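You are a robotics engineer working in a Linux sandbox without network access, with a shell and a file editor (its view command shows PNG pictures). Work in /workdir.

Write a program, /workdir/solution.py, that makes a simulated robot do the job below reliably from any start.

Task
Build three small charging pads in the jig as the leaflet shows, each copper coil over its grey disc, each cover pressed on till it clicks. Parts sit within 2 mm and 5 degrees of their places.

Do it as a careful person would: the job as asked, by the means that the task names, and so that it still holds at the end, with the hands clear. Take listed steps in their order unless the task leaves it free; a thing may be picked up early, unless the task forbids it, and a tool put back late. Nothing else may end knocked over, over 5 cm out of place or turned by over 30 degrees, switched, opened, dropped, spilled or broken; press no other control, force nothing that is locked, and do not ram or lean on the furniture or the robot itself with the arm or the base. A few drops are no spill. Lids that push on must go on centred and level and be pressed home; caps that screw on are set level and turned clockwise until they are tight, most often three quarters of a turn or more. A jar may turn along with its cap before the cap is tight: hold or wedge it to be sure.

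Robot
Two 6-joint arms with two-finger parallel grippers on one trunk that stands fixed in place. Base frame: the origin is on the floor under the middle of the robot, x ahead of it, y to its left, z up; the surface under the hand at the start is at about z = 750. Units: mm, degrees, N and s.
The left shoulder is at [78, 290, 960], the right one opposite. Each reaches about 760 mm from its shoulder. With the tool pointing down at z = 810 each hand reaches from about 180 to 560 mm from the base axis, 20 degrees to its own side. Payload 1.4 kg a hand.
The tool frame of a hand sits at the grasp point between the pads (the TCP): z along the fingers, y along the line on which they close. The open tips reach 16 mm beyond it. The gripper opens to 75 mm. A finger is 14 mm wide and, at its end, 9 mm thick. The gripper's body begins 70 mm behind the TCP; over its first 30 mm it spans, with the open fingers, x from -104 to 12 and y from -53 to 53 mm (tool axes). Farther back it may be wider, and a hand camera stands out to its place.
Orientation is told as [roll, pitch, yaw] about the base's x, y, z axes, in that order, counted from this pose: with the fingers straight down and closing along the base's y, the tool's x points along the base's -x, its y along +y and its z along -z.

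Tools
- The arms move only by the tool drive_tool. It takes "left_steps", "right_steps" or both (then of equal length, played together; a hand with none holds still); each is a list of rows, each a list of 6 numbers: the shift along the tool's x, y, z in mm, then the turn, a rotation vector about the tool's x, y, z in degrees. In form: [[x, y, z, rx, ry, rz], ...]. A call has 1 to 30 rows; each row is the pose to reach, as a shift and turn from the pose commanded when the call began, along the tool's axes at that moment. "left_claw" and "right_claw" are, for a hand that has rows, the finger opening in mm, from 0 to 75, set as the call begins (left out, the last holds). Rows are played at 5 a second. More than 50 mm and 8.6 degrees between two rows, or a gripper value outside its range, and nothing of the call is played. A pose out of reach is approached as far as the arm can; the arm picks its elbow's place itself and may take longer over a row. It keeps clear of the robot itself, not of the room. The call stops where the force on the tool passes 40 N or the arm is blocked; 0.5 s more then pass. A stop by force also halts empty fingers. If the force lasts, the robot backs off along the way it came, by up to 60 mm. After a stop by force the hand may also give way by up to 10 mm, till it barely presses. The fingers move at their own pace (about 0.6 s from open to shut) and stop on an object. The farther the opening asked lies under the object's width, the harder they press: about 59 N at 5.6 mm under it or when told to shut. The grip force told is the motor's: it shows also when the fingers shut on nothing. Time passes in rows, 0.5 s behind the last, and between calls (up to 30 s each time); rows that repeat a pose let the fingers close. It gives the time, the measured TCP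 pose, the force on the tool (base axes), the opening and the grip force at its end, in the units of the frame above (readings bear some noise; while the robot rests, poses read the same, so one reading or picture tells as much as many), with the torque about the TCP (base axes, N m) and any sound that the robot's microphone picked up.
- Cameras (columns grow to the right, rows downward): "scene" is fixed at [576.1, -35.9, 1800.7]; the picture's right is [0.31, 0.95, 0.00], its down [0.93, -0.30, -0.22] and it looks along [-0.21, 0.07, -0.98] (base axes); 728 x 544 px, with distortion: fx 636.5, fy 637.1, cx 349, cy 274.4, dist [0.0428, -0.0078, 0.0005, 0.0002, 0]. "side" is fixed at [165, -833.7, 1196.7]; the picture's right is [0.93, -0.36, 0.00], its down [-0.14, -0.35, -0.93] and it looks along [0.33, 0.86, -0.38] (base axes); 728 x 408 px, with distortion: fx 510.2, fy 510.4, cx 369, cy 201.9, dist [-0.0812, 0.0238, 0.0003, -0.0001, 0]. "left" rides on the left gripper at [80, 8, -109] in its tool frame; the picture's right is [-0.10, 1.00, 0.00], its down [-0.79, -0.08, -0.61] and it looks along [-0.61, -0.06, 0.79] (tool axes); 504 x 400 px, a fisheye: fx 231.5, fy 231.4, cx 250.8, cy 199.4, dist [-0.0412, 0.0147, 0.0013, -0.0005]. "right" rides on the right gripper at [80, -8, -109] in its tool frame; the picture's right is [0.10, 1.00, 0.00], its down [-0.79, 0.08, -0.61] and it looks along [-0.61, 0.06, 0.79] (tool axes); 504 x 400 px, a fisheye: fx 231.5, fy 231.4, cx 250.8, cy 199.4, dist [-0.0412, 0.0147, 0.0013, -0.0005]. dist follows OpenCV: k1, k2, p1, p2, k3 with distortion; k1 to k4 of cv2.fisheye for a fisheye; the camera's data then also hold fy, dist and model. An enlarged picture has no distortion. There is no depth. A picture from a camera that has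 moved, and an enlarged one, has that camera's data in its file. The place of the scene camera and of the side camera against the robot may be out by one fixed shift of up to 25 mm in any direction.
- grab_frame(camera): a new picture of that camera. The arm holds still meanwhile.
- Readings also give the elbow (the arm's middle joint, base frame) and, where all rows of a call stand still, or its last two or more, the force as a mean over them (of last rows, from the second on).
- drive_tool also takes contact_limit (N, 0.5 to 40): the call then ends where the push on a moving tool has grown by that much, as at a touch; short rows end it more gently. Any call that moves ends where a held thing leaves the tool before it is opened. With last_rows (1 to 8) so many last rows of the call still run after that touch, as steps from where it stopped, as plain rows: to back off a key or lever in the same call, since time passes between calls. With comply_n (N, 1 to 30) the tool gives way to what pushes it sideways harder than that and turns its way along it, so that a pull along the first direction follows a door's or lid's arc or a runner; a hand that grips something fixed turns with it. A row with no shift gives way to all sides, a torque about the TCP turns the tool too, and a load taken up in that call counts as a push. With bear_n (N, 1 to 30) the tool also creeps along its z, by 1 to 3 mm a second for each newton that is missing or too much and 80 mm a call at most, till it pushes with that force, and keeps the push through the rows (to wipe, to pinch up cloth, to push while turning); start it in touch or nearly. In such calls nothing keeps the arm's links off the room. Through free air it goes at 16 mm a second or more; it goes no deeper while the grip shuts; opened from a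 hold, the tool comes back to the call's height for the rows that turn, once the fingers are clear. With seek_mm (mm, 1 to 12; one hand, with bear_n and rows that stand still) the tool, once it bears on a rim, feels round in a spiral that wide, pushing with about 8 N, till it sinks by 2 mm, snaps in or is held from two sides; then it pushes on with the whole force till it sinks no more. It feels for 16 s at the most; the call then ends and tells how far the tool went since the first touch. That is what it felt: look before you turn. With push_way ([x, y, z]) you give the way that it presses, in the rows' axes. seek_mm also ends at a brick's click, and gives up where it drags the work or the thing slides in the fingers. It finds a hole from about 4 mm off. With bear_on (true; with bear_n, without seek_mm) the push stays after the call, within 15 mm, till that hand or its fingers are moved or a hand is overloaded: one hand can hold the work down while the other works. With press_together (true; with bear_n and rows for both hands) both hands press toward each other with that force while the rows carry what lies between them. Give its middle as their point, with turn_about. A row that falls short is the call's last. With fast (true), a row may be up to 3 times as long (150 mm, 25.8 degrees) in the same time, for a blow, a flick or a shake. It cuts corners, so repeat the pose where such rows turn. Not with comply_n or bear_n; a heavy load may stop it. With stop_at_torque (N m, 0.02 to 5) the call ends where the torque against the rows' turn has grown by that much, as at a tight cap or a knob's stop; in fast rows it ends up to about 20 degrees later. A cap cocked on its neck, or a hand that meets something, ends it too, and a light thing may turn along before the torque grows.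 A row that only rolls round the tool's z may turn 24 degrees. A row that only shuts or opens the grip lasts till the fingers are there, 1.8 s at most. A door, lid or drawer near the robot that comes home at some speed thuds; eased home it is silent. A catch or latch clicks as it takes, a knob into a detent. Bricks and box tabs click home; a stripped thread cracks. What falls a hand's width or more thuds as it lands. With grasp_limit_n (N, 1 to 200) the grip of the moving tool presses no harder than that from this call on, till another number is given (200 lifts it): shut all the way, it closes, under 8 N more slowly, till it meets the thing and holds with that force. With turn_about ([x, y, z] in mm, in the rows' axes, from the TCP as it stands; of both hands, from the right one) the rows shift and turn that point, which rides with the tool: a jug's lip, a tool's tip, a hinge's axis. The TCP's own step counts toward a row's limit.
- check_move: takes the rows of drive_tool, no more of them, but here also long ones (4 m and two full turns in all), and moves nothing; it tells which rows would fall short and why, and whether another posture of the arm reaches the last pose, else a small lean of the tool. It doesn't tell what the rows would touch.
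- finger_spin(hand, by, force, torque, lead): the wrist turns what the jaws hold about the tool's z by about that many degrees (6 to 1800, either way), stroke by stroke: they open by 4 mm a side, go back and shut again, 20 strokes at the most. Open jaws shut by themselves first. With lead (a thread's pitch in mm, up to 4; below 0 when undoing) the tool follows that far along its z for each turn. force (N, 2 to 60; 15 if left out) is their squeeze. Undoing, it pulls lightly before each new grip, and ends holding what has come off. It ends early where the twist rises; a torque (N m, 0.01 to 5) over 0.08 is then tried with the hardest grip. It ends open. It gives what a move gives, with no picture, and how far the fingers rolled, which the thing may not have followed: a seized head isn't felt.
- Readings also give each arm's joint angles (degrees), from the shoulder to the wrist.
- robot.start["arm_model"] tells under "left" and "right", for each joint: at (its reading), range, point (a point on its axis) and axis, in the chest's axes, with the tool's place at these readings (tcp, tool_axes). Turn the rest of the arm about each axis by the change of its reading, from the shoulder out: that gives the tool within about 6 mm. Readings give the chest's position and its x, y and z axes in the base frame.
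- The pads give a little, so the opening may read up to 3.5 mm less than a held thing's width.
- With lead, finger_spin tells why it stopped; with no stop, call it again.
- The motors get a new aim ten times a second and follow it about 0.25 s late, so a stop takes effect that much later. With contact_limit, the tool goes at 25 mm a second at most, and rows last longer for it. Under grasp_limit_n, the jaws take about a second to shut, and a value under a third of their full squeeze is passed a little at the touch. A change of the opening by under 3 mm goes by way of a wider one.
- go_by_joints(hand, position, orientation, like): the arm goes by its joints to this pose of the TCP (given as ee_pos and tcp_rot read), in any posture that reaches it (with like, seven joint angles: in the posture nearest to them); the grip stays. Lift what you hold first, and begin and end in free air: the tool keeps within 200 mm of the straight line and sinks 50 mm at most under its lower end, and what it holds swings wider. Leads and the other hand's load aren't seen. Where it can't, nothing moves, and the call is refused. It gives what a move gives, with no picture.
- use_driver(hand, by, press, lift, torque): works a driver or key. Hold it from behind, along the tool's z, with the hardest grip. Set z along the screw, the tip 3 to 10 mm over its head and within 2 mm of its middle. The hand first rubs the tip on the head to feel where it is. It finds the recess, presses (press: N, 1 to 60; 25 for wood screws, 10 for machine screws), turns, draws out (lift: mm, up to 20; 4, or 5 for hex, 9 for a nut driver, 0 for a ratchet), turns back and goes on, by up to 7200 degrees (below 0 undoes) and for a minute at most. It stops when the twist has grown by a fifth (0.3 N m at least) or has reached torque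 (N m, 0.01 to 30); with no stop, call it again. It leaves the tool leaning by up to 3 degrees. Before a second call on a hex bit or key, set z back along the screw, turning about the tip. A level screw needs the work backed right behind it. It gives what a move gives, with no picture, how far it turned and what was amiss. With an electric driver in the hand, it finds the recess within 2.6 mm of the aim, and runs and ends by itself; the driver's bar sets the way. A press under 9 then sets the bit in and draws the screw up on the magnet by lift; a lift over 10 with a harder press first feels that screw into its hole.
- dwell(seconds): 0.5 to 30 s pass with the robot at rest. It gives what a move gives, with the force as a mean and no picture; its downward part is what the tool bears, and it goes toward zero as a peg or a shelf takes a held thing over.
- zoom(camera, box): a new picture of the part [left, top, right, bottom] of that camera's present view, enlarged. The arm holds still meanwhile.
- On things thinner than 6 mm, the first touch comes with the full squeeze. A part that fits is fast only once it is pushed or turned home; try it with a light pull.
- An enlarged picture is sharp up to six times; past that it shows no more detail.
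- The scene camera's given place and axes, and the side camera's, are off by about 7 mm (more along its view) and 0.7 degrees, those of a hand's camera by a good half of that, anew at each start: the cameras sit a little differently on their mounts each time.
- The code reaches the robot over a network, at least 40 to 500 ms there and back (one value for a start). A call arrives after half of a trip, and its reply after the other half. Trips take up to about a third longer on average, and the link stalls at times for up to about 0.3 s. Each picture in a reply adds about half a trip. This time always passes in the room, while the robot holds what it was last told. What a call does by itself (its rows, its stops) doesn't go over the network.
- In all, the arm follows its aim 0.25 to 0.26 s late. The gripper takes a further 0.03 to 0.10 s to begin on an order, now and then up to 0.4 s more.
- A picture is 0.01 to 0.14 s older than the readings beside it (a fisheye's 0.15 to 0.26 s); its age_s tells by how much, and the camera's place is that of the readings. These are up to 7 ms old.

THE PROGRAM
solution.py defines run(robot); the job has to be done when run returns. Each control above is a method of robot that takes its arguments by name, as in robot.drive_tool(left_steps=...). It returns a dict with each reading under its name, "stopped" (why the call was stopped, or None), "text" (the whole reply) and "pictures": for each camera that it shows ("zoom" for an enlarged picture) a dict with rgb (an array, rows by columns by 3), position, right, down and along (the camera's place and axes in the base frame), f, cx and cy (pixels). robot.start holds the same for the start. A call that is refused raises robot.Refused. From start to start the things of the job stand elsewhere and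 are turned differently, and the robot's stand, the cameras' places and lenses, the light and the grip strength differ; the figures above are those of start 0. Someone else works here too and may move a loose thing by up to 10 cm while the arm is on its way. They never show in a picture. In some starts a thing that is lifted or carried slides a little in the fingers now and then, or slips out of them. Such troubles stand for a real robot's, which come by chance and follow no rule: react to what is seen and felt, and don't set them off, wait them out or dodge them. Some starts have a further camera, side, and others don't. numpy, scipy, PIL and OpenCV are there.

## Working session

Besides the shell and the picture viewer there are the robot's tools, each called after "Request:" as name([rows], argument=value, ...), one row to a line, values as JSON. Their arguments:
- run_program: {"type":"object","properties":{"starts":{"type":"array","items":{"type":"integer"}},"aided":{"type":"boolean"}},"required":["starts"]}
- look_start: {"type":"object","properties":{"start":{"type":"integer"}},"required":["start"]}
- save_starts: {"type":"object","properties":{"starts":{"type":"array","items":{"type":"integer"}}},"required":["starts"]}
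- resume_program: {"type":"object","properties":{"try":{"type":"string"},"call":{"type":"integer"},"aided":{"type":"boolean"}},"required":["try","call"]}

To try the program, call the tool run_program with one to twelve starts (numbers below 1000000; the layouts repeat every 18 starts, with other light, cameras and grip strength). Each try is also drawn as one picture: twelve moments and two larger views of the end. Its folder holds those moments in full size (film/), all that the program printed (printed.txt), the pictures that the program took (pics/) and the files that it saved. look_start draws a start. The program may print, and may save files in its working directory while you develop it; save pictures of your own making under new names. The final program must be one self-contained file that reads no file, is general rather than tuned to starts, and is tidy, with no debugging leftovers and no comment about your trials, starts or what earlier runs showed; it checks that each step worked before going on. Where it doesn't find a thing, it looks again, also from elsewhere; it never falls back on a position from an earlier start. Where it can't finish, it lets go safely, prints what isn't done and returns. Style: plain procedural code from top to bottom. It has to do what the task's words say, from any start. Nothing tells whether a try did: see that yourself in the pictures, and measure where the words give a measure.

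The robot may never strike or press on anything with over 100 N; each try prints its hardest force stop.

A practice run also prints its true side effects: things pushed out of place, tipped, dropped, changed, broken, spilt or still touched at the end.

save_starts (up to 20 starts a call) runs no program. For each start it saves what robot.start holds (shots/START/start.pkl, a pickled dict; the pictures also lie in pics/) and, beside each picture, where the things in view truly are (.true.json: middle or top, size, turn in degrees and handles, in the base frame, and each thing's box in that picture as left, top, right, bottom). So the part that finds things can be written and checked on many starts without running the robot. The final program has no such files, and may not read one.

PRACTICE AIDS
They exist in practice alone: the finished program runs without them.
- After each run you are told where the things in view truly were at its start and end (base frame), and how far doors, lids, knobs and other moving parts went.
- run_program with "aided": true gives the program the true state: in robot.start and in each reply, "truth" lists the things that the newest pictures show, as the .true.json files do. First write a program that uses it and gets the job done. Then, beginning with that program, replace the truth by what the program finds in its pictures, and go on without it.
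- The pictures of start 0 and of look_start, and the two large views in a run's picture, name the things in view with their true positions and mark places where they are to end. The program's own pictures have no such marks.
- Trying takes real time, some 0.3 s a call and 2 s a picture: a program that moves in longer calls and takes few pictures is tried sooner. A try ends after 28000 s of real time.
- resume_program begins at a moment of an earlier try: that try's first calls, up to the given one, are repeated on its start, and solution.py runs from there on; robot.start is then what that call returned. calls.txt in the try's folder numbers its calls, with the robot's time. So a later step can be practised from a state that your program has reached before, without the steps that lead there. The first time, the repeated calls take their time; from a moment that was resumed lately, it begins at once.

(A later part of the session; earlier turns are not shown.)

```bash
cd /workdir/dev; cat p4_job.py
```

```text
# ---------------------------------------------------------------- choosing a grip
# A hold tells where the pads meet a part (x, y, z), how wide it is there, and how high the fingertips end.
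# A seat is a body and the place on it where a part is to lie.

HOLDS = {
    'shell': dict(x=0, y=0, z=1.2, width=56, tips=-4.5),
    'disc': dict(x=0, y=0, z=1, width=45, tips=-2.4),
    'coil': dict(x=0, y=0, z=0.9, width=40, tips=-1.9),
    'board': dict(x=0, y=0, z=0.8, width=44, tips=-2.2),
    'cover': dict(x=0, y=0, z=5.5, width=56, tips=1.5),
}
POST_HOLD = dict(x=POST_X, y=0, z=7, width=8.7, tips=FLOOR)
HIGH_HOLD = dict(x=0, y=0, z=7, width=56, tips=4.4)
SIDE_HOLD = dict(x=0, y=0, z=0.8, width=16.7, tips=-2.2)
END_HOLD = dict(x=0, y=14, z=0.8, width=16.7, tips=-5)
GRIP_FORCE, OPENING = 22, 14
# How far above its seat a part first meets what guides it, and the height at which it must be centred on it.
ENTRY = {'shell': (4.7, 2.7), 'disc': (6.0, 4.5), 'coil': (4.0, 2.6), 'board': (5.4, 4.0), 'cover': (2.4, 1.0)}
# The way of the held end of a board that is turned over, along and above the middle of its two supports.
SWIVEL_UP, SWIVEL_DOWN = [(-30, 23.5), (-20, 28), (-11, 29), (0, 28)], [(15, 16), (15, 3)]
SWIVEL_LEAN = tool_axes((0, -35, 180))
# Points on the end of a finger, and the foremost corners of the gripper.
FINGER_END = np.array([(x, y, z) for z, back in ((17.2, -8), (12, -10), (4, -15), (-10, -24))
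                       for x in np.linspace(back, 8, 5) for y in (0, 4.5, 9)])
CORNERS = [(-104, -53, -70), (-104, 53, -70), (0, 0, 17)]


def place(seat):
    return seat[0]['T'] @ seat[1]


def seat_of(cell, kind, k):
    if kind == 'shell':
        return cell['jig'], flat(0, NESTS[k], 0.1)
    x, z = dict(disc=(POST_X, FLOOR), coil=(POST_X, FLOOR + 2), board=(PINS_X, FLOOR), cover=(0, 2.3))[kind]
    return cell['pads'][k]['shell'], flat(x, 0, z)


def free_seats(cell, part):
    """Where else the part can rest: the empty places of its tray and, for a shell, the empty nests."""
    seats = [(part['tray'], slot) for kind, slot in part['tray']['slots'] if kind == part['kind']]
    seats += [seat_of(cell, 'shell', k) for k in range(3) if part['kind'] == 'shell']
    free = apart_from_others(cell, part)
    return [seat for seat in seats if free(place(seat))]


def spot(hold):
    return np.array([hold['x'], hold['y'], hold['z']], float)


def grip_pose(hold, pitch, skew):
    """The tool's pose in the part's frame, leaning forward by pitch and turned by skew."""
    R = turn((0, 0, skew)) @ turn((0, -pitch, 0)) @ POINTING_DOWN
    pad = np.array([1 + np.clip(pitch / 4, -3, 3), 0, 0])
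    pad[2] = (hold['z'] + ((FINGERTIP - pad) @ R[2]).min() - hold['tips']) / R[2, 2]
    return pose(spot(hold) - R @ (pad if -20 < pitch < 40 else (0, 0, 12.5)), R)


def is_stray(part):
    """Whether the part lies off any seat, so that its height and tilt are open."""
    return bool(part['sigma'][2] > 0)


def like_turns(arm, kind, T, most):
    """Turns of a part at T that make no difference to it; a round one is turned to suit the arm."""
    if kind in ROUND:
        return [flat(0, 0, 0, np.clip(outward(arm, T), -limit, limit) - yaw_of(T)) for limit in most]
    return [np.eye(4)] + [flat(0, 0, 0, 180)] * (kind == 'cover')


def has_room(cell, arm, T):
    """Whether the hand at T is clear of the robot's trunk and of the leaflet behind the peg board."""
    back = apply(nudged(T, -arm_error(arm, arm['q'])), (60, 0, -150))
    x, y, z = apply(inv(cell['peg board']['T']) @ T, CORNERS).T
    return T[2, 2] < -0.79 and (back[0] > 195 or abs(back[1]) > 280) and ((x < 84 + 0.58 * z) | (np.abs(y) > 235)).all()


def strain(cell, arm, T):
    """A cost for the tool pose T that grows as the elbow straightens, since the arm then lands less exactly."""
    if np.linalg.norm(apply(T, (-45, 0, -240))[:2] - arm['points'][0, :2]) > 580 or not has_room(cell, arm, T):
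        return np.inf
    q, short = posture(arm, raised(T, 12))
    return (max(0, 60 - q[2]) / 6.5) ** 3 if short < 0.5 and q[2] > LEAST_ELBOW + 4 else np.inf


def blocked(cell, part, T, width):
    """How far the fingers at T would have to rise to close on the part without meeting anything else."""
    P = apply(T, np.vstack([(FINGER_END + (0, w / 2, 0)) * (1, s, 1) for s in (1, -1) for w in width + np.linspace(0, OPENING, 3)]))
    rise = TABLE - P[:, 2].min()
    for b in cell['bodies']:
        if b is not part and not b.get('lost') and ('slots' in b or np.linalg.norm((b['T'] - T)[:2, 3]) < 100):
            Q = apply(inv(b['T']), P)
            for planes in b['model']['bulk']:
                over = (Q[:, :2] @ planes[:-2, :2].T < planes[:-2, 3] + planes[:-2, 2] * planes[-2, 3]).all(1)
                rise = max([rise, *(planes[-1, 3] - Q[over, 2])])
    return rise


def grips_for(part, purpose):
    """The ways to hold a part, as (hold, the tool's pose in the part's frame, cost).

    The purpose 'fit' takes grips that suit the part's seat; a stray part may be taken off its middle. 'carry' also
    allows a shell by its post, which reaches farther, and a board from any side. 'turn' takes a board by one end.
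    """
    kind, stray = part['kind'], is_stray(part)
    if purpose == 'turn':
        holds = [(dict(END_HOLD, y=s * END_HOLD['y']), 90 * s) for s in (1, -1)]
        return [(hold, grip_pose(hold, pitch, skew), 15 + pitch) for hold, skew in holds for pitch in range(-15, 1, 5)]
    holds = [(HOLDS[kind], 0, 0)]
    if stray and kind == 'cover':
        holds += [(dict(HIGH_HOLD, x=x), 0, 2 + abs(x) / 3) for x in (0, -20, 20)]
    if stray and kind in ('shell', 'board'):
        holds += [(dict(HOLDS[kind], x=x), 0, 4) for x in ((-8, 8) if kind == 'shell' else (-4, 4))]
    if purpose == 'carry' and kind == 'shell':
        holds += [(POST_HOLD, skew, 15) for skew in (90, -90) + (0, 180) * stray]
    if purpose == 'carry' and kind == 'board':
        holds += [(HOLDS[kind], 180, 0)] + [(SIDE_HOLD, skew, 2 + min(30, 140 * abs(part['T'][2, 0]))) for skew in (90, -90)]
    pitches = range(-45, 80, 5) if purpose == 'carry' and kind in SMALL else range(-10 * stray, 36, 5)
    return [(hold, grip_pose(hold, pitch, skew), abs(pitch) + extra) for hold, skew, extra in holds for pitch in pitches]


def plan(cell, part, target=None, purpose='fit'):
    """The easiest grip with which one arm both takes the part and reaches the pose target, or None."""
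    kind, stray, options = part['kind'], is_stray(part), []
    for (hold, G, extra), arm in itertools.product(grips_for(part, purpose), cell['arms']):
        turns = like_turns(arm, kind, part['T'], [35])
        if stray and kind in ROUND:
            turns = [flat(0, 0, 0, yaw - yaw_of(part['T'])) for yaw in range(-105, 106, 15)]
        for S in turns:
            T = part['T'] @ S @ G
            cost = extra + np.linalg.norm(T[:2, 3] - arm['points'][0, :2]) / 100
            cost += sum(10 for other in part.get('missed', ()) if (np.abs(gap(T, other)) < (3, 3, 9, 12, 12, 12)).all())
            if stray and has_room(cell, arm, T):
                rise = blocked(cell, part, raised(T, max(0.3, -hold['tips'])), hold['width'])
                cost += 12 * max(0, rise - 0.7) + 0.5 * tilt_of(T @ pose(R=POINTING_DOWN)) + abs(tool_angles(T)[2]) / 30
            options.append(dict(cost=cost, arm=arm, hold=hold, G=G, turn=S, seat_turn=np.eye(4)))
            options[-1]['lean'] = (round(tilt_of(G @ pose(R=POINTING_DOWN))), round(tool_angles(G)[2]), hold['x'], hold['y'], hold['tips'])  #D
    best = dict(cost=np.inf)
    for way in sorted(options, key=lambda o: o['cost']):
        arm = way['arm']
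        if way['cost'] < best['cost']:
            way['strain'] = strain(cell, arm, part['T'] @ way['turn'] @ way['G'])
            way['cost'] += way['strain']
        if way['cost'] < best['cost'] and target is not None:
            ends = [(strain(cell, arm, target @ S @ way['G']) + k, S) for k, S in enumerate(like_turns(arm, kind, target, [0, 30]))]
            extra, way['seat_turn'] = min(ends, key=lambda end: end[0])
            way['cost'] += extra
        best = min(best, way, key=lambda o: o['cost'])
    return best if best['cost'] < np.inf else None


# ---------------------------------------------------------------- taking and setting down

def servo(cell, arm, goal, tolerance, hover=0, tries=8):
    """Moves and looks till the hand is within tolerance of goal(), as miss counts it."""
    held = arm['holds']
    for attempt in range(tries + 1):
        error = miss(arm, arm['q'], goal(), hover)
        print('  servo', error)  #D
        if (np.abs(error) < np.array(tolerance) * (1 + 0.1 * attempt)).all():
            return True
        if attempt == tries or not adjust(cell, arm, goal(), tolerance, hover) or not look(cell, arm) or arm['holds'] is not held:
            return False


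def draw_up(cell, arm):
    move(cell, arm, raised(hand_pose(arm), 25), step=5)


def let_go(cell, arm):
    """Opens the fingers a little and draws the hand up."""
    if arm['holds']:
        arm['holds']['T'], arm['holds'] = hand_pose(arm) @ arm['grip'], None
    follow(cell, arm, [arm['q']])
    set_claw(cell, arm, arm['width'] + 7)
    draw_up(cell, arm)


def pick(cell, part, way):
    """Takes the part and lifts it clear; tells whether it is in the fingers."""
    arm, hold, stray = way['arm'], way['hold'], is_stray(part)
    part['T'] = part['T'] @ way['turn']

    def goal(height=0):
        return raised(part['T'] @ way['G'], height)

    def in_sight():
        return part['match'] > 0.28

    opening = hold['width'] + OPENING
    travel(cell, arm, goal(55), opening)
    if not (look(cell, arm, 4, (part, (3, 3, stray, 2 * stray, 2 * stray, 3)), close=False) and in_sight()
            and shows_its_side(arm['view'][0][0], arm['view'][1], part)):
        part['lost'] = True
        return False
    if strain(cell, arm, goal()) > way['strain'] + 25:
        print('NOTE farther than planned')  #D
        return False
    feel = stray and hold['tips'] < 0 or hold is POST_HOLD
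    hover = feel * (1.5 + max(0, -hold['tips']))
    if not (move(cell, arm, goal(16), step=12) and look(cell, arm, 1.5) and in_sight()
            and servo(cell, arm, lambda: goal(16), (4, 3, 5, 3, 3, 4)) and in_sight()
            and servo(cell, arm, lambda: goal(hover), (1.5, 1.0, 0.7 + 0.5 * (feel or stray), 0.8, 2, 2)) and in_sight()):
        part['missed'] = part.get('missed', []) + [goal()]
        draw_up(cell, arm)
        jump(cell, arm, arm['q'])
        return False
    if feel:
        backed = hold is POST_HOLD or blocked(cell, part, goal(), hold['width']) > -hold['tips'] - 1.5
        print('  feel', backed)  #D
        move(cell, arm, goal(-3 * backed), push=True)
    set_claw(cell, arm, 0, grasp_limit_n=GRIP_FORCE)
    print('  closed', arm['width'])  #D
    if not -4 < arm['width'] - hold['width'] < 2:
        part.update(missed=part.get('missed', []) + [goal()], lost=stray and arm['width'] < 3)
        set_claw(cell, arm, opening)
        draw_up(cell, arm)
        return False
    grip = inv(hand_pose(arm)) @ part['T']
    grip[1, 3] -= apply(grip, spot(hold))[1]
    arm.update({'holds': part, 'grip': grip, 'grip match': 1.0, 'slip width': hold['width'] - 5.5})
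    part['stocked'] = False
    draw_up(cell, arm)
    if arm['holds']:
        look(cell, arm, 1.5)
    print('  grip vs plan', gap(inv(way['G']), arm['grip']), 'width', arm['width'], 'tips %.2f' % tip_depth(arm))  #D
    return arm['holds'] is part


def tip_depth(arm):
    """How far the fingertips reach below the part in the hand."""
    tips = [FINGERTIP + (0, s * arm['width'] / 2, 0) for s in (1, -1)]
    return -apply(inv(arm['grip']), np.vstack(tips))[:, 2].min()


def seat_grip(cell, arm, target, G):
    """The tool's pose that sets the held part on the pose target, as level as the arm's reach allows."""
    for share in np.linspace(0, 1, 6):
        slant = share * turn_vector(G[:3, :3] @ arm['grip'][:3, :3])
        T = target @ pose(R=turn(slant)) @ inv(arm['grip'])
        if has_room(cell, arm, T) and posture(arm, raised(T, 8))[1] < 1:
            break
    return T


def insert(cell, arm, target, G, slack):
    """Carries the held part over target() and lowers it onto its guide; tells whether it has gone in.

    slack widens the tolerances for a place that has no guide. A cover that has clicked goes in like its shell.
    """
    kind, snaps = 'shell' if arm['holds'].get('clicked') else arm['holds']['kind'], cell['snaps']
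    entry, mouth = np.array(ENTRY[kind]) + (kind in SMALL) * max(0, tip_depth(arm) - ENTRY[kind][1] - 0.5)
    tolerance = np.minimum(np.array([0.55, 0.55, 1.5, 1.2, 1.5, 0.8]) * slack, 2)

    def goal(height=0):
        return raised(seat_grip(cell, arm, target(), G), height)

    def offset():
        return gap(target(), hand_pose(arm) @ arm['grip'])

    def seen(degrees=0):
        return arm['holds'] and look(cell, arm, degrees)

    if not (travel(cell, arm, goal(45)) and seen(4) and move(cell, arm, goal(entry + 10), step=12) and seen(1.5)):
        return False
    for attempt in range(5):
        centred = servo(cell, arm, lambda: goal(mouth), tolerance, entry + 3.5 - mouth)
        if not arm['holds']:
            return False
        lowest = 0 if kind in ('shell', 'cover') else max(0, tip_depth(arm))
        for depth in (2, 7) if centred else ():
            if depth == 2:
                swing(cell, arm, lowest - depth - offset()[2], push=True)
            else:
                adjust(cell, arm, goal(lowest - depth), tolerance, push=True)
            if cell['snaps'] > snaps or not seen():
                return cell['snaps'] > snaps
            aside, height = np.hypot(*offset()[:2]) / slack, offset()[2]
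            print('  down', depth, offset(), 'lowest %.2f' % lowest, arm['force'])  #D
            home = 2 if kind == 'cover' and depth > 2 else max(lowest + 0.8, mouth - 1, slack / 2)
            if cell['snaps'] > snaps or aside < 1.4 and height < home:
                return True
            if aside > 2.5:
                break
        if centred and aside < 1 and height < mouth + 0.5 * slack and attempt > 0:
            return True
        swing(cell, arm, entry + 3.5 - offset()[2])
        if cell['snaps'] > snaps and arm['holds']:
            return swing(cell, arm, -2 - offset()[2], push=True)
        if not seen():
            return False
    return False


def carry(cell, part, seat, way):
    """Takes the part, sets it on the seat, lets go and looks how it lies."""
    arm, slack, snaps = way['arm'], 3 if seat[0] is part['tray'] else 1, cell['snaps']

    def target():
        return place(seat) @ way['seat_turn']

    print('==', part['kind'], part['T'][:3, 3], 'to', place(seat)[:2, 3], arm['name'], way['lean'], '%.0f' % way['cost'], cell['time'])  #D
    if not wake(cell, arm):
        return
    if pick(cell, part, way):
        TEST_DROP(cell, arm, target())  #D
        seated = any(cell['snaps'] > snaps or arm['holds'] and insert(cell, arm, target, way['G'], slack) for _ in range(2))
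< truncated lines 308-387 >
...arm['holds']  #D
    rng = cell.setdefault('rng', np.random.default_rng(int(abs(cell['jig']['T'][0, 3]) * 1000)))  #D
    if not part.get('dropped') and part['kind'] in DROPS:  #D
        part['dropped'], here = True, hand_pose(arm)  #D
        d = gap(here, raised(target @ inv(arm['grip']), 45)) * (rng.uniform(0.1, 1) ** 1.4) * (rng.random() < 0.7)  #D
        T = nudged(here, d + np.r_[rng.normal(0, 4, 2) - (2, 0), 0, rng.normal(0, 4, 2), 0]); T[2, 3] = RESTING + rng.uniform(42, 65)  #D
        travel(cell, arm, T)  #D
        if arm['holds']:  #D
            part.update(T=hand_pose(arm) @ arm['grip'], lost=True)  #D
            arm['holds'] = None  #D
            set_claw(cell, arm, arm['width'] + 8)  #D
            print('NOTE test drop', part['T'][:3, 3])  #D
DROPS = ('disc', 'coil', 'board')  #D


def lies_on(part, seat, slack=1):
    """Whether the part, as last inspected, lies flat on the seat; the map then takes it to be there."""
    T = place(seat)
    d, tilt = gap(T, part['T']), tilt_of(part['T'])
    twist = 0 if part['kind'] in ROUND else (d[5] + 90) % 180 - 90 if part['kind'] == 'cover' else d[5]
    print('  placed', d, 'tilt %.1f' % tilt) if np.hypot(d[0], d[1]) < 15 else 0  #D
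    if (d[2] + 0.3 * tilt > 2.6 or d[2] < -4 or tilt > 5.5 or is_overturned(part)
            or np.hypot(d[0], d[1]) > 1.6 * slack + max(0, -d[2]) or abs(twist) > 4 * slack):
        return False
    x, y = T[:2, 3] + d[:2] * (part['kind'] != 'disc')
    part.update(T=flat(x, y, T[2, 3], yaw_of(part['T'])), sigma=np.array([0.5, 0.5, 0, 0, 0, 0.4]) * slack)
    return True


def press_cover(cell, k, cover):
    """Presses the middle of a cover with shut fingers till it clicks."""
    def goal(height):
        return place(seat_of(cell, 'cover', k)) @ pose((1, 0, 28 + height), POINTING_DOWN)

    arm, before = cell['arms'][int(goal(0)[1, 3] < 0)], cell['snaps']
    if wake(cell, arm):
        travel(cell, arm, goal(35), 0)
        look(cell, arm, 4, close=False)
        move(cell, arm, goal(12))
        for force in (12, 28):
            if cell['snaps'] == before and look(cell, arm, 2) and servo(cell, arm, lambda: goal(6), (1.5, 1.5, 2, 2, 2, 6)):
                move(cell, arm, goal(-1), step=3, push=True)
                play(cell, arm, [arm['aim']] * 12, bear_n=force)
                print('  pressed', force, arm['force'])  #D
                play(cell, arm, [raised(arm['aim'], 15 + force)])
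                jump(cell, arm, joints_for(arm, goal(18), arm['q']))
        travel(cell, arm, goal(18), 70)
        inspect(cell, arm, cover, 5)


def draw_near(cell, cover):
    """Hooks a far cover with shut fingers and slides it toward the robot, till it tips over its rail and faces the hand."""
    arm, rack = cell['arms'][int(cover['T'][1, 3] < 0)], cover['tray']

    def on_rack():
        return apply(inv(rack['T']), cover['T'][:3, 3])

    def hook(R, x, height=0):
        edge = R @ (1, -9 * np.sign(R[2, 1]), FINGERTIP[0, 2])
        return rack['T'] @ pose((x + 31, on_rack()[1], 3.2 + height) - edge, R)

    leans = [(roll, turn((0, -roll, 0)) @ turn((0, 0, skew)) @ POINTING_DOWN) for roll in (20, 25, 30, 35) for skew in (90, -90)]
    cost, R = min(((roll + strain(cell, arm, hook(R, on_rack()[0] + 10)), R) for roll, R in leans), key=lambda o: o[0])
    print('== slide', cover['T'][:3, 3], tool_angles(pose(R=R)), cost, cell['time'])  #D

    def behind(height=0):
        return hook(R, on_rack()[0] + 10, height)

    if not (cost < np.inf and wake(cell, arm) and travel(cell, arm, behind(45), 0)):
        return
    if (look(cell, arm, 4, (cover, (3, 3, 0, 0, 0, 3)), close=False) and cover['match'] > 0.28
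            and move(cell, arm, behind(16), step=12) and look(cell, arm, 1.5) and servo(cell, arm, behind, (2.5, 3, 1.3, 3, 3, 4))):
        start = on_rack()[0]
        end = round(start, -2) - 24
        for x in np.linspace(start + 10, end, 4)[1:]:
            move(cell, arm, hook(R, x), step=2.5)
            print('  pulled', tip_gap(hand_pose(arm), hook(R, x)), arm['force'])  #D
        cover['T'] = nudged(cover['T'], np.r_[(end - start) * rack['T'][:3, 0], 0, 0, 0])
        move(cell, arm, hook(R, end + 12, 14), step=3)
    draw_up(cell, arm)
    inspect(cell, arm, cover, 14, [nudged(cover['T'], np.r_[0, 0, -a / 7, -a * rack['T'][:3, 1]]) for a in (0, 13, 17, 21)])
    print('  slid', cover['T'][:3, 3], on_rack(), yaw_of(cover['T']), tilt_of(cover['T']))  #D


# ---------------------------------------------------------------- the job

def viewpoint(cell, T, before):
    """An arm and a hand pose, unlike those before, from which a part at T shows its face whichever way it is tipped."""
    options = []
    for arm, skew, lean in itertools.product(cell['arms'], range(-75, 76, 25), (0, 10, 20, 30)):
        R = turn((0, 0, outward(arm, T))) @ turn((0, -lean, 0)) @ turn((0, 0, skew)) @ POINTING_DOWN
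        ray = R @ arm['mount'][:3, 2]
        view = pose(np.r_[T[:2, 3], RESTING - 5] + 55 * ray / ray[2], R)
        face = -ray[2] * T[2, 2] - abs(ray[:2] @ T[:2, 2])
        cost = strain(cell, arm, view) - 60 * min(face, 0.6) + abs(skew) / 20 + lean / 10
        options.append((cost + 30 * sum(np.linalg.norm(gap(view, other)) < 50 for other in before), arm, view))
    cost, arm, view = min(options, key=lambda o: o[0])
    return (arm, view) if cost < np.inf else (None, None)


def find_again(cell, part):
    """Looks for a part that is not where it was: in the scene camera first, then with a hand from close by."""
    last, views = flat(*part['T'][:2, 3], RESTING, yaw_of(part['T'])), []
    tried = part.get('missed', [])[1:]
    for reach in (150, 200, 300, 300):
        for arm in cell['arms']:
            park(cell, arm)
        top, C, free = overhead(cell['robot']), cell['scene'], apart_from_others(cell, part)
        pickle.dump((dict(top), part['kind'], last, {k: v for k, v in cell.items() if k not in ('robot', 'arms', 'first view')}), open('lost%d.pkl' % cell['time'], 'wb'))  #D
        for tray in cell['bodies']:
            if 'slots' in tray and tray is not cell['jig']:
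                follow_tray(top, C, tray, cell['bodies'])
        print('NOTE lost', part['kind'], last[:3, 3])  #D
        places = from_above(top, cell['first view'], C, dict(part, T=last), free, reach) + [last]
        T = min(places, key=lambda S: sum(np.linalg.norm((S - other)[:2, 3]) < 15 for other in tried))
        tried.append(T)
        part['T'] = flat(*T[:2, 3], RESTING, yaw_of(T))
        arm, view = viewpoint(cell, T, views)
        if arm and wake(cell, arm):
            views.append(view)
            print('  view', arm['name'], tool_angles(view), view[:3, 3])  #D
            travel(cell, arm, view, 70)
            tilts = [12, 25] + [40] * (part['kind'] in SMALL)
            starts = [raised(S, z - S[2, 3]) for S in [T] + tilted(part['T'], tilts) for z in (753, 764, 775)]
            starts += [S @ flat(0, 0, 0, 180) for S in starts if part['kind'] == 'board']
            if inspect(cell, arm, part, 45 if T is last else 12, starts):
                print('NOTE found', part['T'][:3, 3], 'yaw %.0f tilt %.0f' % (yaw_of(part['T']), tilt_of(part['T'])))  #D
                return True
    return False


def detour(cell, part, seat, cost):
    """A free seat by way of which the part gets to its own more easily than at this cost, and the grip to get there."""
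    options = []
    for stop in free_seats(cell, part) if part['kind'] in ('shell', 'cover') else ():
        T = place(stop)
        if all(np.linalg.norm((T - other)[:2, 3]) > 20 for other in part.get('stops', []) + [part['T'], place(seat)]):
            first = plan(cell, part, T, 'carry' if stop[0] is part['tray'] else 'fit')
            second = first and plan(cell, dict(part, T=T, sigma=np.array(PART_SIGMA)), place(seat))
            onward = second['cost'] if second else 200
            if first and max(first['cost'], onward) < cost - 8:
                options.append((first['cost'] + onward, stop, first))
    return min(options, key=lambda o: o[0])[1:] if options else None


def lies_far(cell, part):
    """Whether the part is a cover that lies on its rails, too far out for a sure grip."""
    x, y, z = apply(inv(part['tray']['T']), part['T'][:3, 3])
    on_rails = part['kind'] == 'cover' and abs(x - round(x, -2)) < 20 and abs(x) < 120 and abs(y) < 30 and z > -3 and tilt_of(part['T']) < 6
    return on_rails and (plan(cell, part) or dict(strain=np.inf))['strain'] > 28


def bring(cell, part, seat, purpose='fit'):
    """Takes the part to the seat, or to a place from which it gets there more easily; tells whether there is a way."""
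    way = plan(cell, part, place(seat), purpose)
    cost = way['cost'] if way else 999
    other = cost > 33 and detour(cell, part, seat, cost)
    rough = cost > 50 and part['kind'] in SMALL and is_stray(part) and plan(cell, part, purpose='carry')
    if rough and rough['cost'] + 15 < cost:
        lay_flat(cell, part, seat, rough)
    elif other:
        carry(cell, part, *other)
        part['stops'] = part.get('stops', []) + [part['T']]
    elif way:
        carry(cell, part, seat, way)
    return bool(way or other or rough)


def right_board(cell, board):
    """Brings an overturned board onto the outermost free supports, or turns it there; tells whether there is a way."""
    seat = max(free_seats(cell, board), key=lambda s: abs(place(s)[1, 3]), default=None)
    if not seat:
        return False
    x, y, z = gap(place(seat), board['T'])[:3]
    if abs(x) > 5 or abs(y) > 9 or z < -3 or abs(board['T'][0, 1]) > 0.3:
        return bring(cell, board, (seat[0], seat[1] @ flat(0, 0, 0, 180 * (abs(yaw_of(board['T'])) > 120))), 'carry')
    way = plan(cell, board, purpose='turn')
    if way:
        turn_over(cell, board, seat, way)
    return bool(way)


def fit_part(cell, part, k):
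    """Puts a part in its place in pad k, taking it up anew where it doesn't lie flat; tells whether it does."""
    seat, snaps, cover = seat_of(cell, part['kind'], k), cell['snaps'], part['kind'] == 'cover'
    for _ in range(12):
        if cell['time'] > cell['cap']: return False  #D
        if part.get('lost') and not find_again(cell, part):
            return False
        d = gap(place(seat), part['T'])
        if cover and cell['snaps'] == snaps and np.hypot(d[0], d[1]) < 2 + max(0, -d[2]) and d[2] < 3.5:
            press_cover(cell, k, part)
            if part['lost']:
                continue
        part['clicked'] = cell['snaps'] > snaps or part.get('clicked', False)
        if (not cover or part['clicked'] or gap(place(seat), part['T'])[2] < 0.4) and lies_on(part, seat, 1 + 0.3 * part['clicked']):
            return True
        if is_stray(part):
            any(lies_on(part, other, 3 if other[0] is part['tray'] else 1) for other in free_seats(cell, part))
        if lies_far(cell, part):
            draw_near(cell, part)
        elif not (right_board(cell, part) if is_overturned(part) else bring(cell, part, seat)):
            return False
    return False


def next_pair(cell, parts, nests):
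    """The part to fit next and its nest: of the best way to share the parts out, the hardest pair within reach.

    That leaves free places for the detours that a far nest or a far part needs.
    """
    ways = [[plan(cell, part, place(seat_of(cell, part['kind'], k))) for k in nests] for part in parts]
    costs = np.array([[min(way['cost'], 70) if way else 80.0 for way in row] for row in ways], float)
    far = costs.min(1) > 33
    costs[far] += costs.min(0)
    columns = range(len(nests))
    order = min(itertools.permutations(range(len(parts)), len(nests)), key=lambda o: (costs[o, columns] ** 2).sum())
    k = max(columns, key=lambda j: costs[order[j], j] * (not far[order[j]]))
    return order[k], nests[k]


def CHECKPOINT(cell):  #D
    pickle.dump({k: v for k, v in cell.items() if k not in ('robot', 'first view')} | dict(arms=[{k: v for k, v in a.items() if k != 'view'} for a in cell['arms']]), open('cp_%d.pkl' % cell['time'], 'wb'))  #D
    print('CHECKPOINT', cell['time'])  #D


def build(cell):
    """Goes through the leaflet's steps, each for all three pads, with a second round for what had to be put off."""
    for arm in cell['arms'][::-1]:
        wake(cell, arm)
    for (step, kind), _ in itertools.product(enumerate(HOLDS), range(2)):
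        if DROPS and kind == 'cover' and kind not in DROPS: break  #D
        parts = [b for b in cell['bodies'] if b['kind'] == kind and all(pad.get(kind) is not b for pad in cell['pads'])]
        nests = [k for k, pad in enumerate(cell['pads']) if len(pad) == step]
        while nests:
            i, k = next_pair(cell, parts, nests)
            part = parts.pop(i)
            nests.remove(k)
            if fit_part(cell, part, k):
                cell['pads'][k][kind] = part
                if kind == 'shell':
                    part['nest'] = place(seat_of(cell, kind, k))
            else: print('FAIL', kind, k)  #D
            CHECKPOINT(cell)  #D


def map_table(cell):
    """Surveys the table with the arms aside, and again with them elsewhere if a fixture is not seen."""
    for shift in ((0, 0, 0), (-70, 70, 40), (-60, -120, 60)):
        for arm in cell['arms']:
            jump(cell, arm, posture(arm, nudged(rest_pose(arm), np.r_[shift * np.array([1, arm['side'], 1]), 0, 0, 0]))[0])
            arm['parked'] = True
        cell['first view'] = overhead(cell['robot'])
        cell['bodies'], cell['scene'] = survey(cell['first view'])
        if cell['bodies']:
            cell.update({b['kind']: b for b in cell['bodies'] if 'slots' in b})
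            return True
    return False


def run(robot):
    cell = dict(robot=robot, arms=[make_arm(robot.start, name) for name in ('left', 'right')], pads=[{}, {}, {}], snaps=0)
    cell['loud'] = True  #D
    take_readings(cell, robot.start)
    if not map_table(cell):
        print('Nothing is built: the jig or a tray of parts is not to be seen.')
        return
    cell['cap'] = 3600  #D
    true = [t['centre'][:2] for t in (lambda t: t['things'] if isinstance(t, dict) else t)(robot.start.get('truth') or []) if t['name'] == 'circuit board']  #D
    cell['shift'] = cell['jig']['T'][:2, 3] - (np.unique(true, axis=0).mean(0) - (108, 0)) if true else 1e3  #D
    print('shift', cell['shift'])  #D
    try:
        build(cell)
    except robot.Refused as refusal:
        print('The robot refused a call:', refusal)
    for arm in cell['arms']:
        if arm['holds']:
            swing(cell, arm, RESTING - (hand_pose(arm) @ arm['grip'])[2, 3], push=True)
            let_go(cell, arm)
        park(cell, arm)
    for k, pad in enumerate(cell['pads']):
        missing = [kind for kind in HOLDS if kind not in pad]
        print(f'Pad {k + 1} is not done, it lacks: ' + ', '.join(missing) if missing else f'Pad {k + 1} is built.')
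    say([len(pad) for pad in cell['pads']], cell['snaps'], cell['time'])  #D
```

```bash
cd /workdir/dev; sed -n 296,392p p4_job.py; cat x5.py
```

```text
    """Takes the part, sets it on the seat, lets go and looks how it lies."""
    arm, slack, snaps = way['arm'], 3 if seat[0] is part['tray'] else 1, cell['snaps']

    def target():
        return place(seat) @ way['seat_turn']

    print('==', part['kind'], part['T'][:3, 3], 'to', place(seat)[:2, 3], arm['name'], way['lean'], '%.0f' % way['cost'], cell['time'])  #D
    if not wake(cell, arm):
        return
    if pick(cell, part, way):
        TEST_DROP(cell, arm, target())  #D
        seated = any(cell['snaps'] > snaps or arm['holds'] and insert(cell, arm, target, way['G'], slack) for _ in range(2))
        if arm['holds'] and not seated:
            print('NOTE not seated')  #D
            travel(cell, arm, raised(seat_grip(cell, arm, target(), way['G']), 20))
            move(cell, arm, seat_grip(cell, arm, target(), way['G']), step=3, push=True)
        if arm['holds']:
            let_go(cell, arm)
    if not part.get('lost'):
        inspect(cell, arm, part, 10)


def lay_flat(cell, part, seat, way):
    """Takes a small part that lies awkwardly and sets it down between the peg board's pegs, where it falls flat."""
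    arm, tray = way['arm'], cell['peg board']
    print('== lay', part['kind'], part['T'][:3, 3], 'tilt %.0f yaw %.0f' % (tilt_of(part['T']), yaw_of(part['T'])), arm['name'], way['lean'], '%.0f' % way['cost'], cell['time'])  #D
    if wake(cell, arm) and pick(cell, part, way):
        held, options = np.vstack([apply(arm['grip'], part['model']['P']), FINGERTIP]), []
        for y, yaw, pitch in itertools.product((-50, 50), range(-90, 91, 30), (-10, 5, 20, 33)):
            R = tool_axes((0, -pitch, yaw))
            T = pose((-14, y, 0) - R @ arm['grip'][:3, 3], R)
            T = tray['T'] @ raised(T, -11 - apply(T, held)[:, 2].min())
            twist = abs(yaw_of(T @ arm['grip'])) * (part['kind'] == 'board' and not is_overturned(part)) + abs(yaw) / 3
            cost = tilt_of(T @ arm['grip']) + twist / 3 + 12 * max(0, blocked(cell, part, T, arm['width']) - 1)
            options.append((cost + min(strain(cell, arm, T), 999) + abs(T[1, 3] - place(seat)[1, 3]) / 10, T))
        T = min(options, key=lambda o: o[0])[1]
        print('  lay at', tool_angles(T), T[:3, 3], 'tilt %.0f' % tilt_of(T @ arm['grip']), 'cost %.0f' % min(o[0] for o in options))  #D
        if travel(cell, arm, raised(T, 35)) and arm['holds']:
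            look(cell, arm, 4)
            move(cell, arm, raised(T, -1.5), step=4, push=True)
        if arm['holds']:
            let_go(cell, arm)
            part['T'] = flat(*part['T'][:2, 3], RESTING - 11, yaw_of(part['T']))
    if not part.get('lost'):
        inspect(cell, arm, part, 14)


def turn_over(cell, board, seat, way):
    """Turns a board over that lies on a pair of supports with its back up.

    The fingers hold it lightly by one end and let the other hang. That end catches on the first support,
    so the board swivels in the fingers as they pass over it, and comes to lie on the supports again.
    """
    arm, held_end = way['arm'], spot(way['hold'])
    heading = flat(0, 0, 0, 90 * arm['side'])
    print('== turn', board['T'][:3, 3], 'tilt %.0f yaw %.0f' % (tilt_of(board['T']), yaw_of(board['T'])), arm['name'], way['lean'], '%.0f' % way['cost'], cell['time'])  #D

    def hinge_at(x, z):
        return place(seat) @ heading @ pose((x, 0, z) - SWIVEL_LEAN @ apply(arm['grip'], held_end), SWIVEL_LEAN)

    def start(height=0):
        x, _, z = SWIVEL_LEAN @ arm['grip'][:3, 1] * -np.sign(held_end[1]) * (22 + END_HOLD['y'])
        return hinge_at(-16 - x, height - 7 - z)

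    def sweep(points):
        path = [arm['q']]
        for x, z in points:
            path += straight(arm, path[-1], hinge_at(x, z), 2.5)
        if arm['holds']:
            follow(cell, arm, path[1:], push=True)
        print('  swept', points[-1], apply(inv(place(seat) @ heading) @ hand_pose(arm) @ arm['grip'], held_end), arm['width'], arm['force'])  #D
        DBG(cell, 'swept', [snap(cell, arm, WIDE_VIEW)], hand_pose(arm) @ arm['mount'], [])  #D
        return apply(inv(place(seat) @ heading) @ hand_pose(arm) @ arm['grip'], held_end)[0]

    if wake(cell, arm) and pick(cell, board, way):
        travel(cell, arm, start(35))
        if arm['holds'] and look(cell, arm, 4):
            servo(cell, arm, start, (2, 1.5, 1.5, 3, 3, 3))
        if arm['holds']:
            set_claw(cell, arm, 0, grasp_limit_n=4)
            sweep(SWIVEL_UP)
            any(sweep([(x, 26)]) > 3 for x in (9, 15, 21, 27))
            sweep(SWIVEL_DOWN)
        if arm['holds']:
            let_go(cell, arm)
            board.update(model=MODELS['board'], T=place(seat))
    if not board.get('lost'):
        inspect(cell, arm, board, 14, [S @ flat(0, 0, 0, yaw) for S in tilted(board['T'], [14]) for yaw in (0, 180)])


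def TEST_DROP(cell, arm, target):  #D
    part = arm['holds']  #D
    rng = cell.setdefault('rng', np.random.default_rng(int(abs(cell['jig']['T'][0, 3]) * 1000)))  #D
    if not part.get('dropped') and part['kind'] in DROPS:  #D
        part['dropped'], here = True, hand_pose(arm)  #D
        d = gap(here, raised(target @ inv(arm['grip']), 45)) * (rng.uniform(0.1, 1) ** 1.4) * (rng.random() < 0.7)  #D
        T = nudged(here, d + np.r_[rng.normal(0, 4, 2) - (2, 0), 0, rng.normal(0, 4, 2), 0]); T[2, 3] = RESTING + rng.uniform(42, 65)  #D



def run(robot):
    cell = dict(robot=robot, arms=[make_arm(robot.start, name) for name in ('left', 'right')], pads=[{}, {}, {}], snaps=0, loud=True, cap=1e9, shift=1e3)
    take_readings(cell, robot.start)
    map_table(cell)
    for arm in cell['arms'][::-1]:
        wake(cell, arm)
    rng = np.random.default_rng(int(abs(cell['jig']['T'][0, 3]) * 1000))
    part = max([b for b in cell['bodies'] if b['kind'] == 'board'], key=lambda b: abs(b['T'][1, 3]))
    for phase in ('turn', 'drop', 'back', 'back', 'back', 'back', 'turn', 'back'):
        if part.get('lost') and not find_again(cell, part):
            say('not found'); break
        if phase == 'drop':
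            way = plan(cell, part, purpose='carry')
            if way and pick(cell, part, way):
                arm = way['arm']
                T = nudged(hand_pose(arm), np.r_[rng.uniform(0, 25), -np.sign(part['T'][1, 3]) * rng.uniform(42, 55), 0, 0, 0, rng.uniform(-50, 50)]); T[2, 3] = RESTING + 22
                travel(cell, arm, raised(T, 20)); move(cell, arm, T)
                if arm['holds']:
                    let_go(cell, arm); part['lost'] = True
        elif is_overturned(part) != (phase == 'turn'):
            done = right_board(cell, part)
            say(phase, done, 'lost', part.get('lost'), 'overturned', is_overturned(part), cell['time'])
        if cell['time'] > 420: break
    for arm in cell['arms']:
        park(cell, arm)
    say(cell['time'])


DROPS = ()
```

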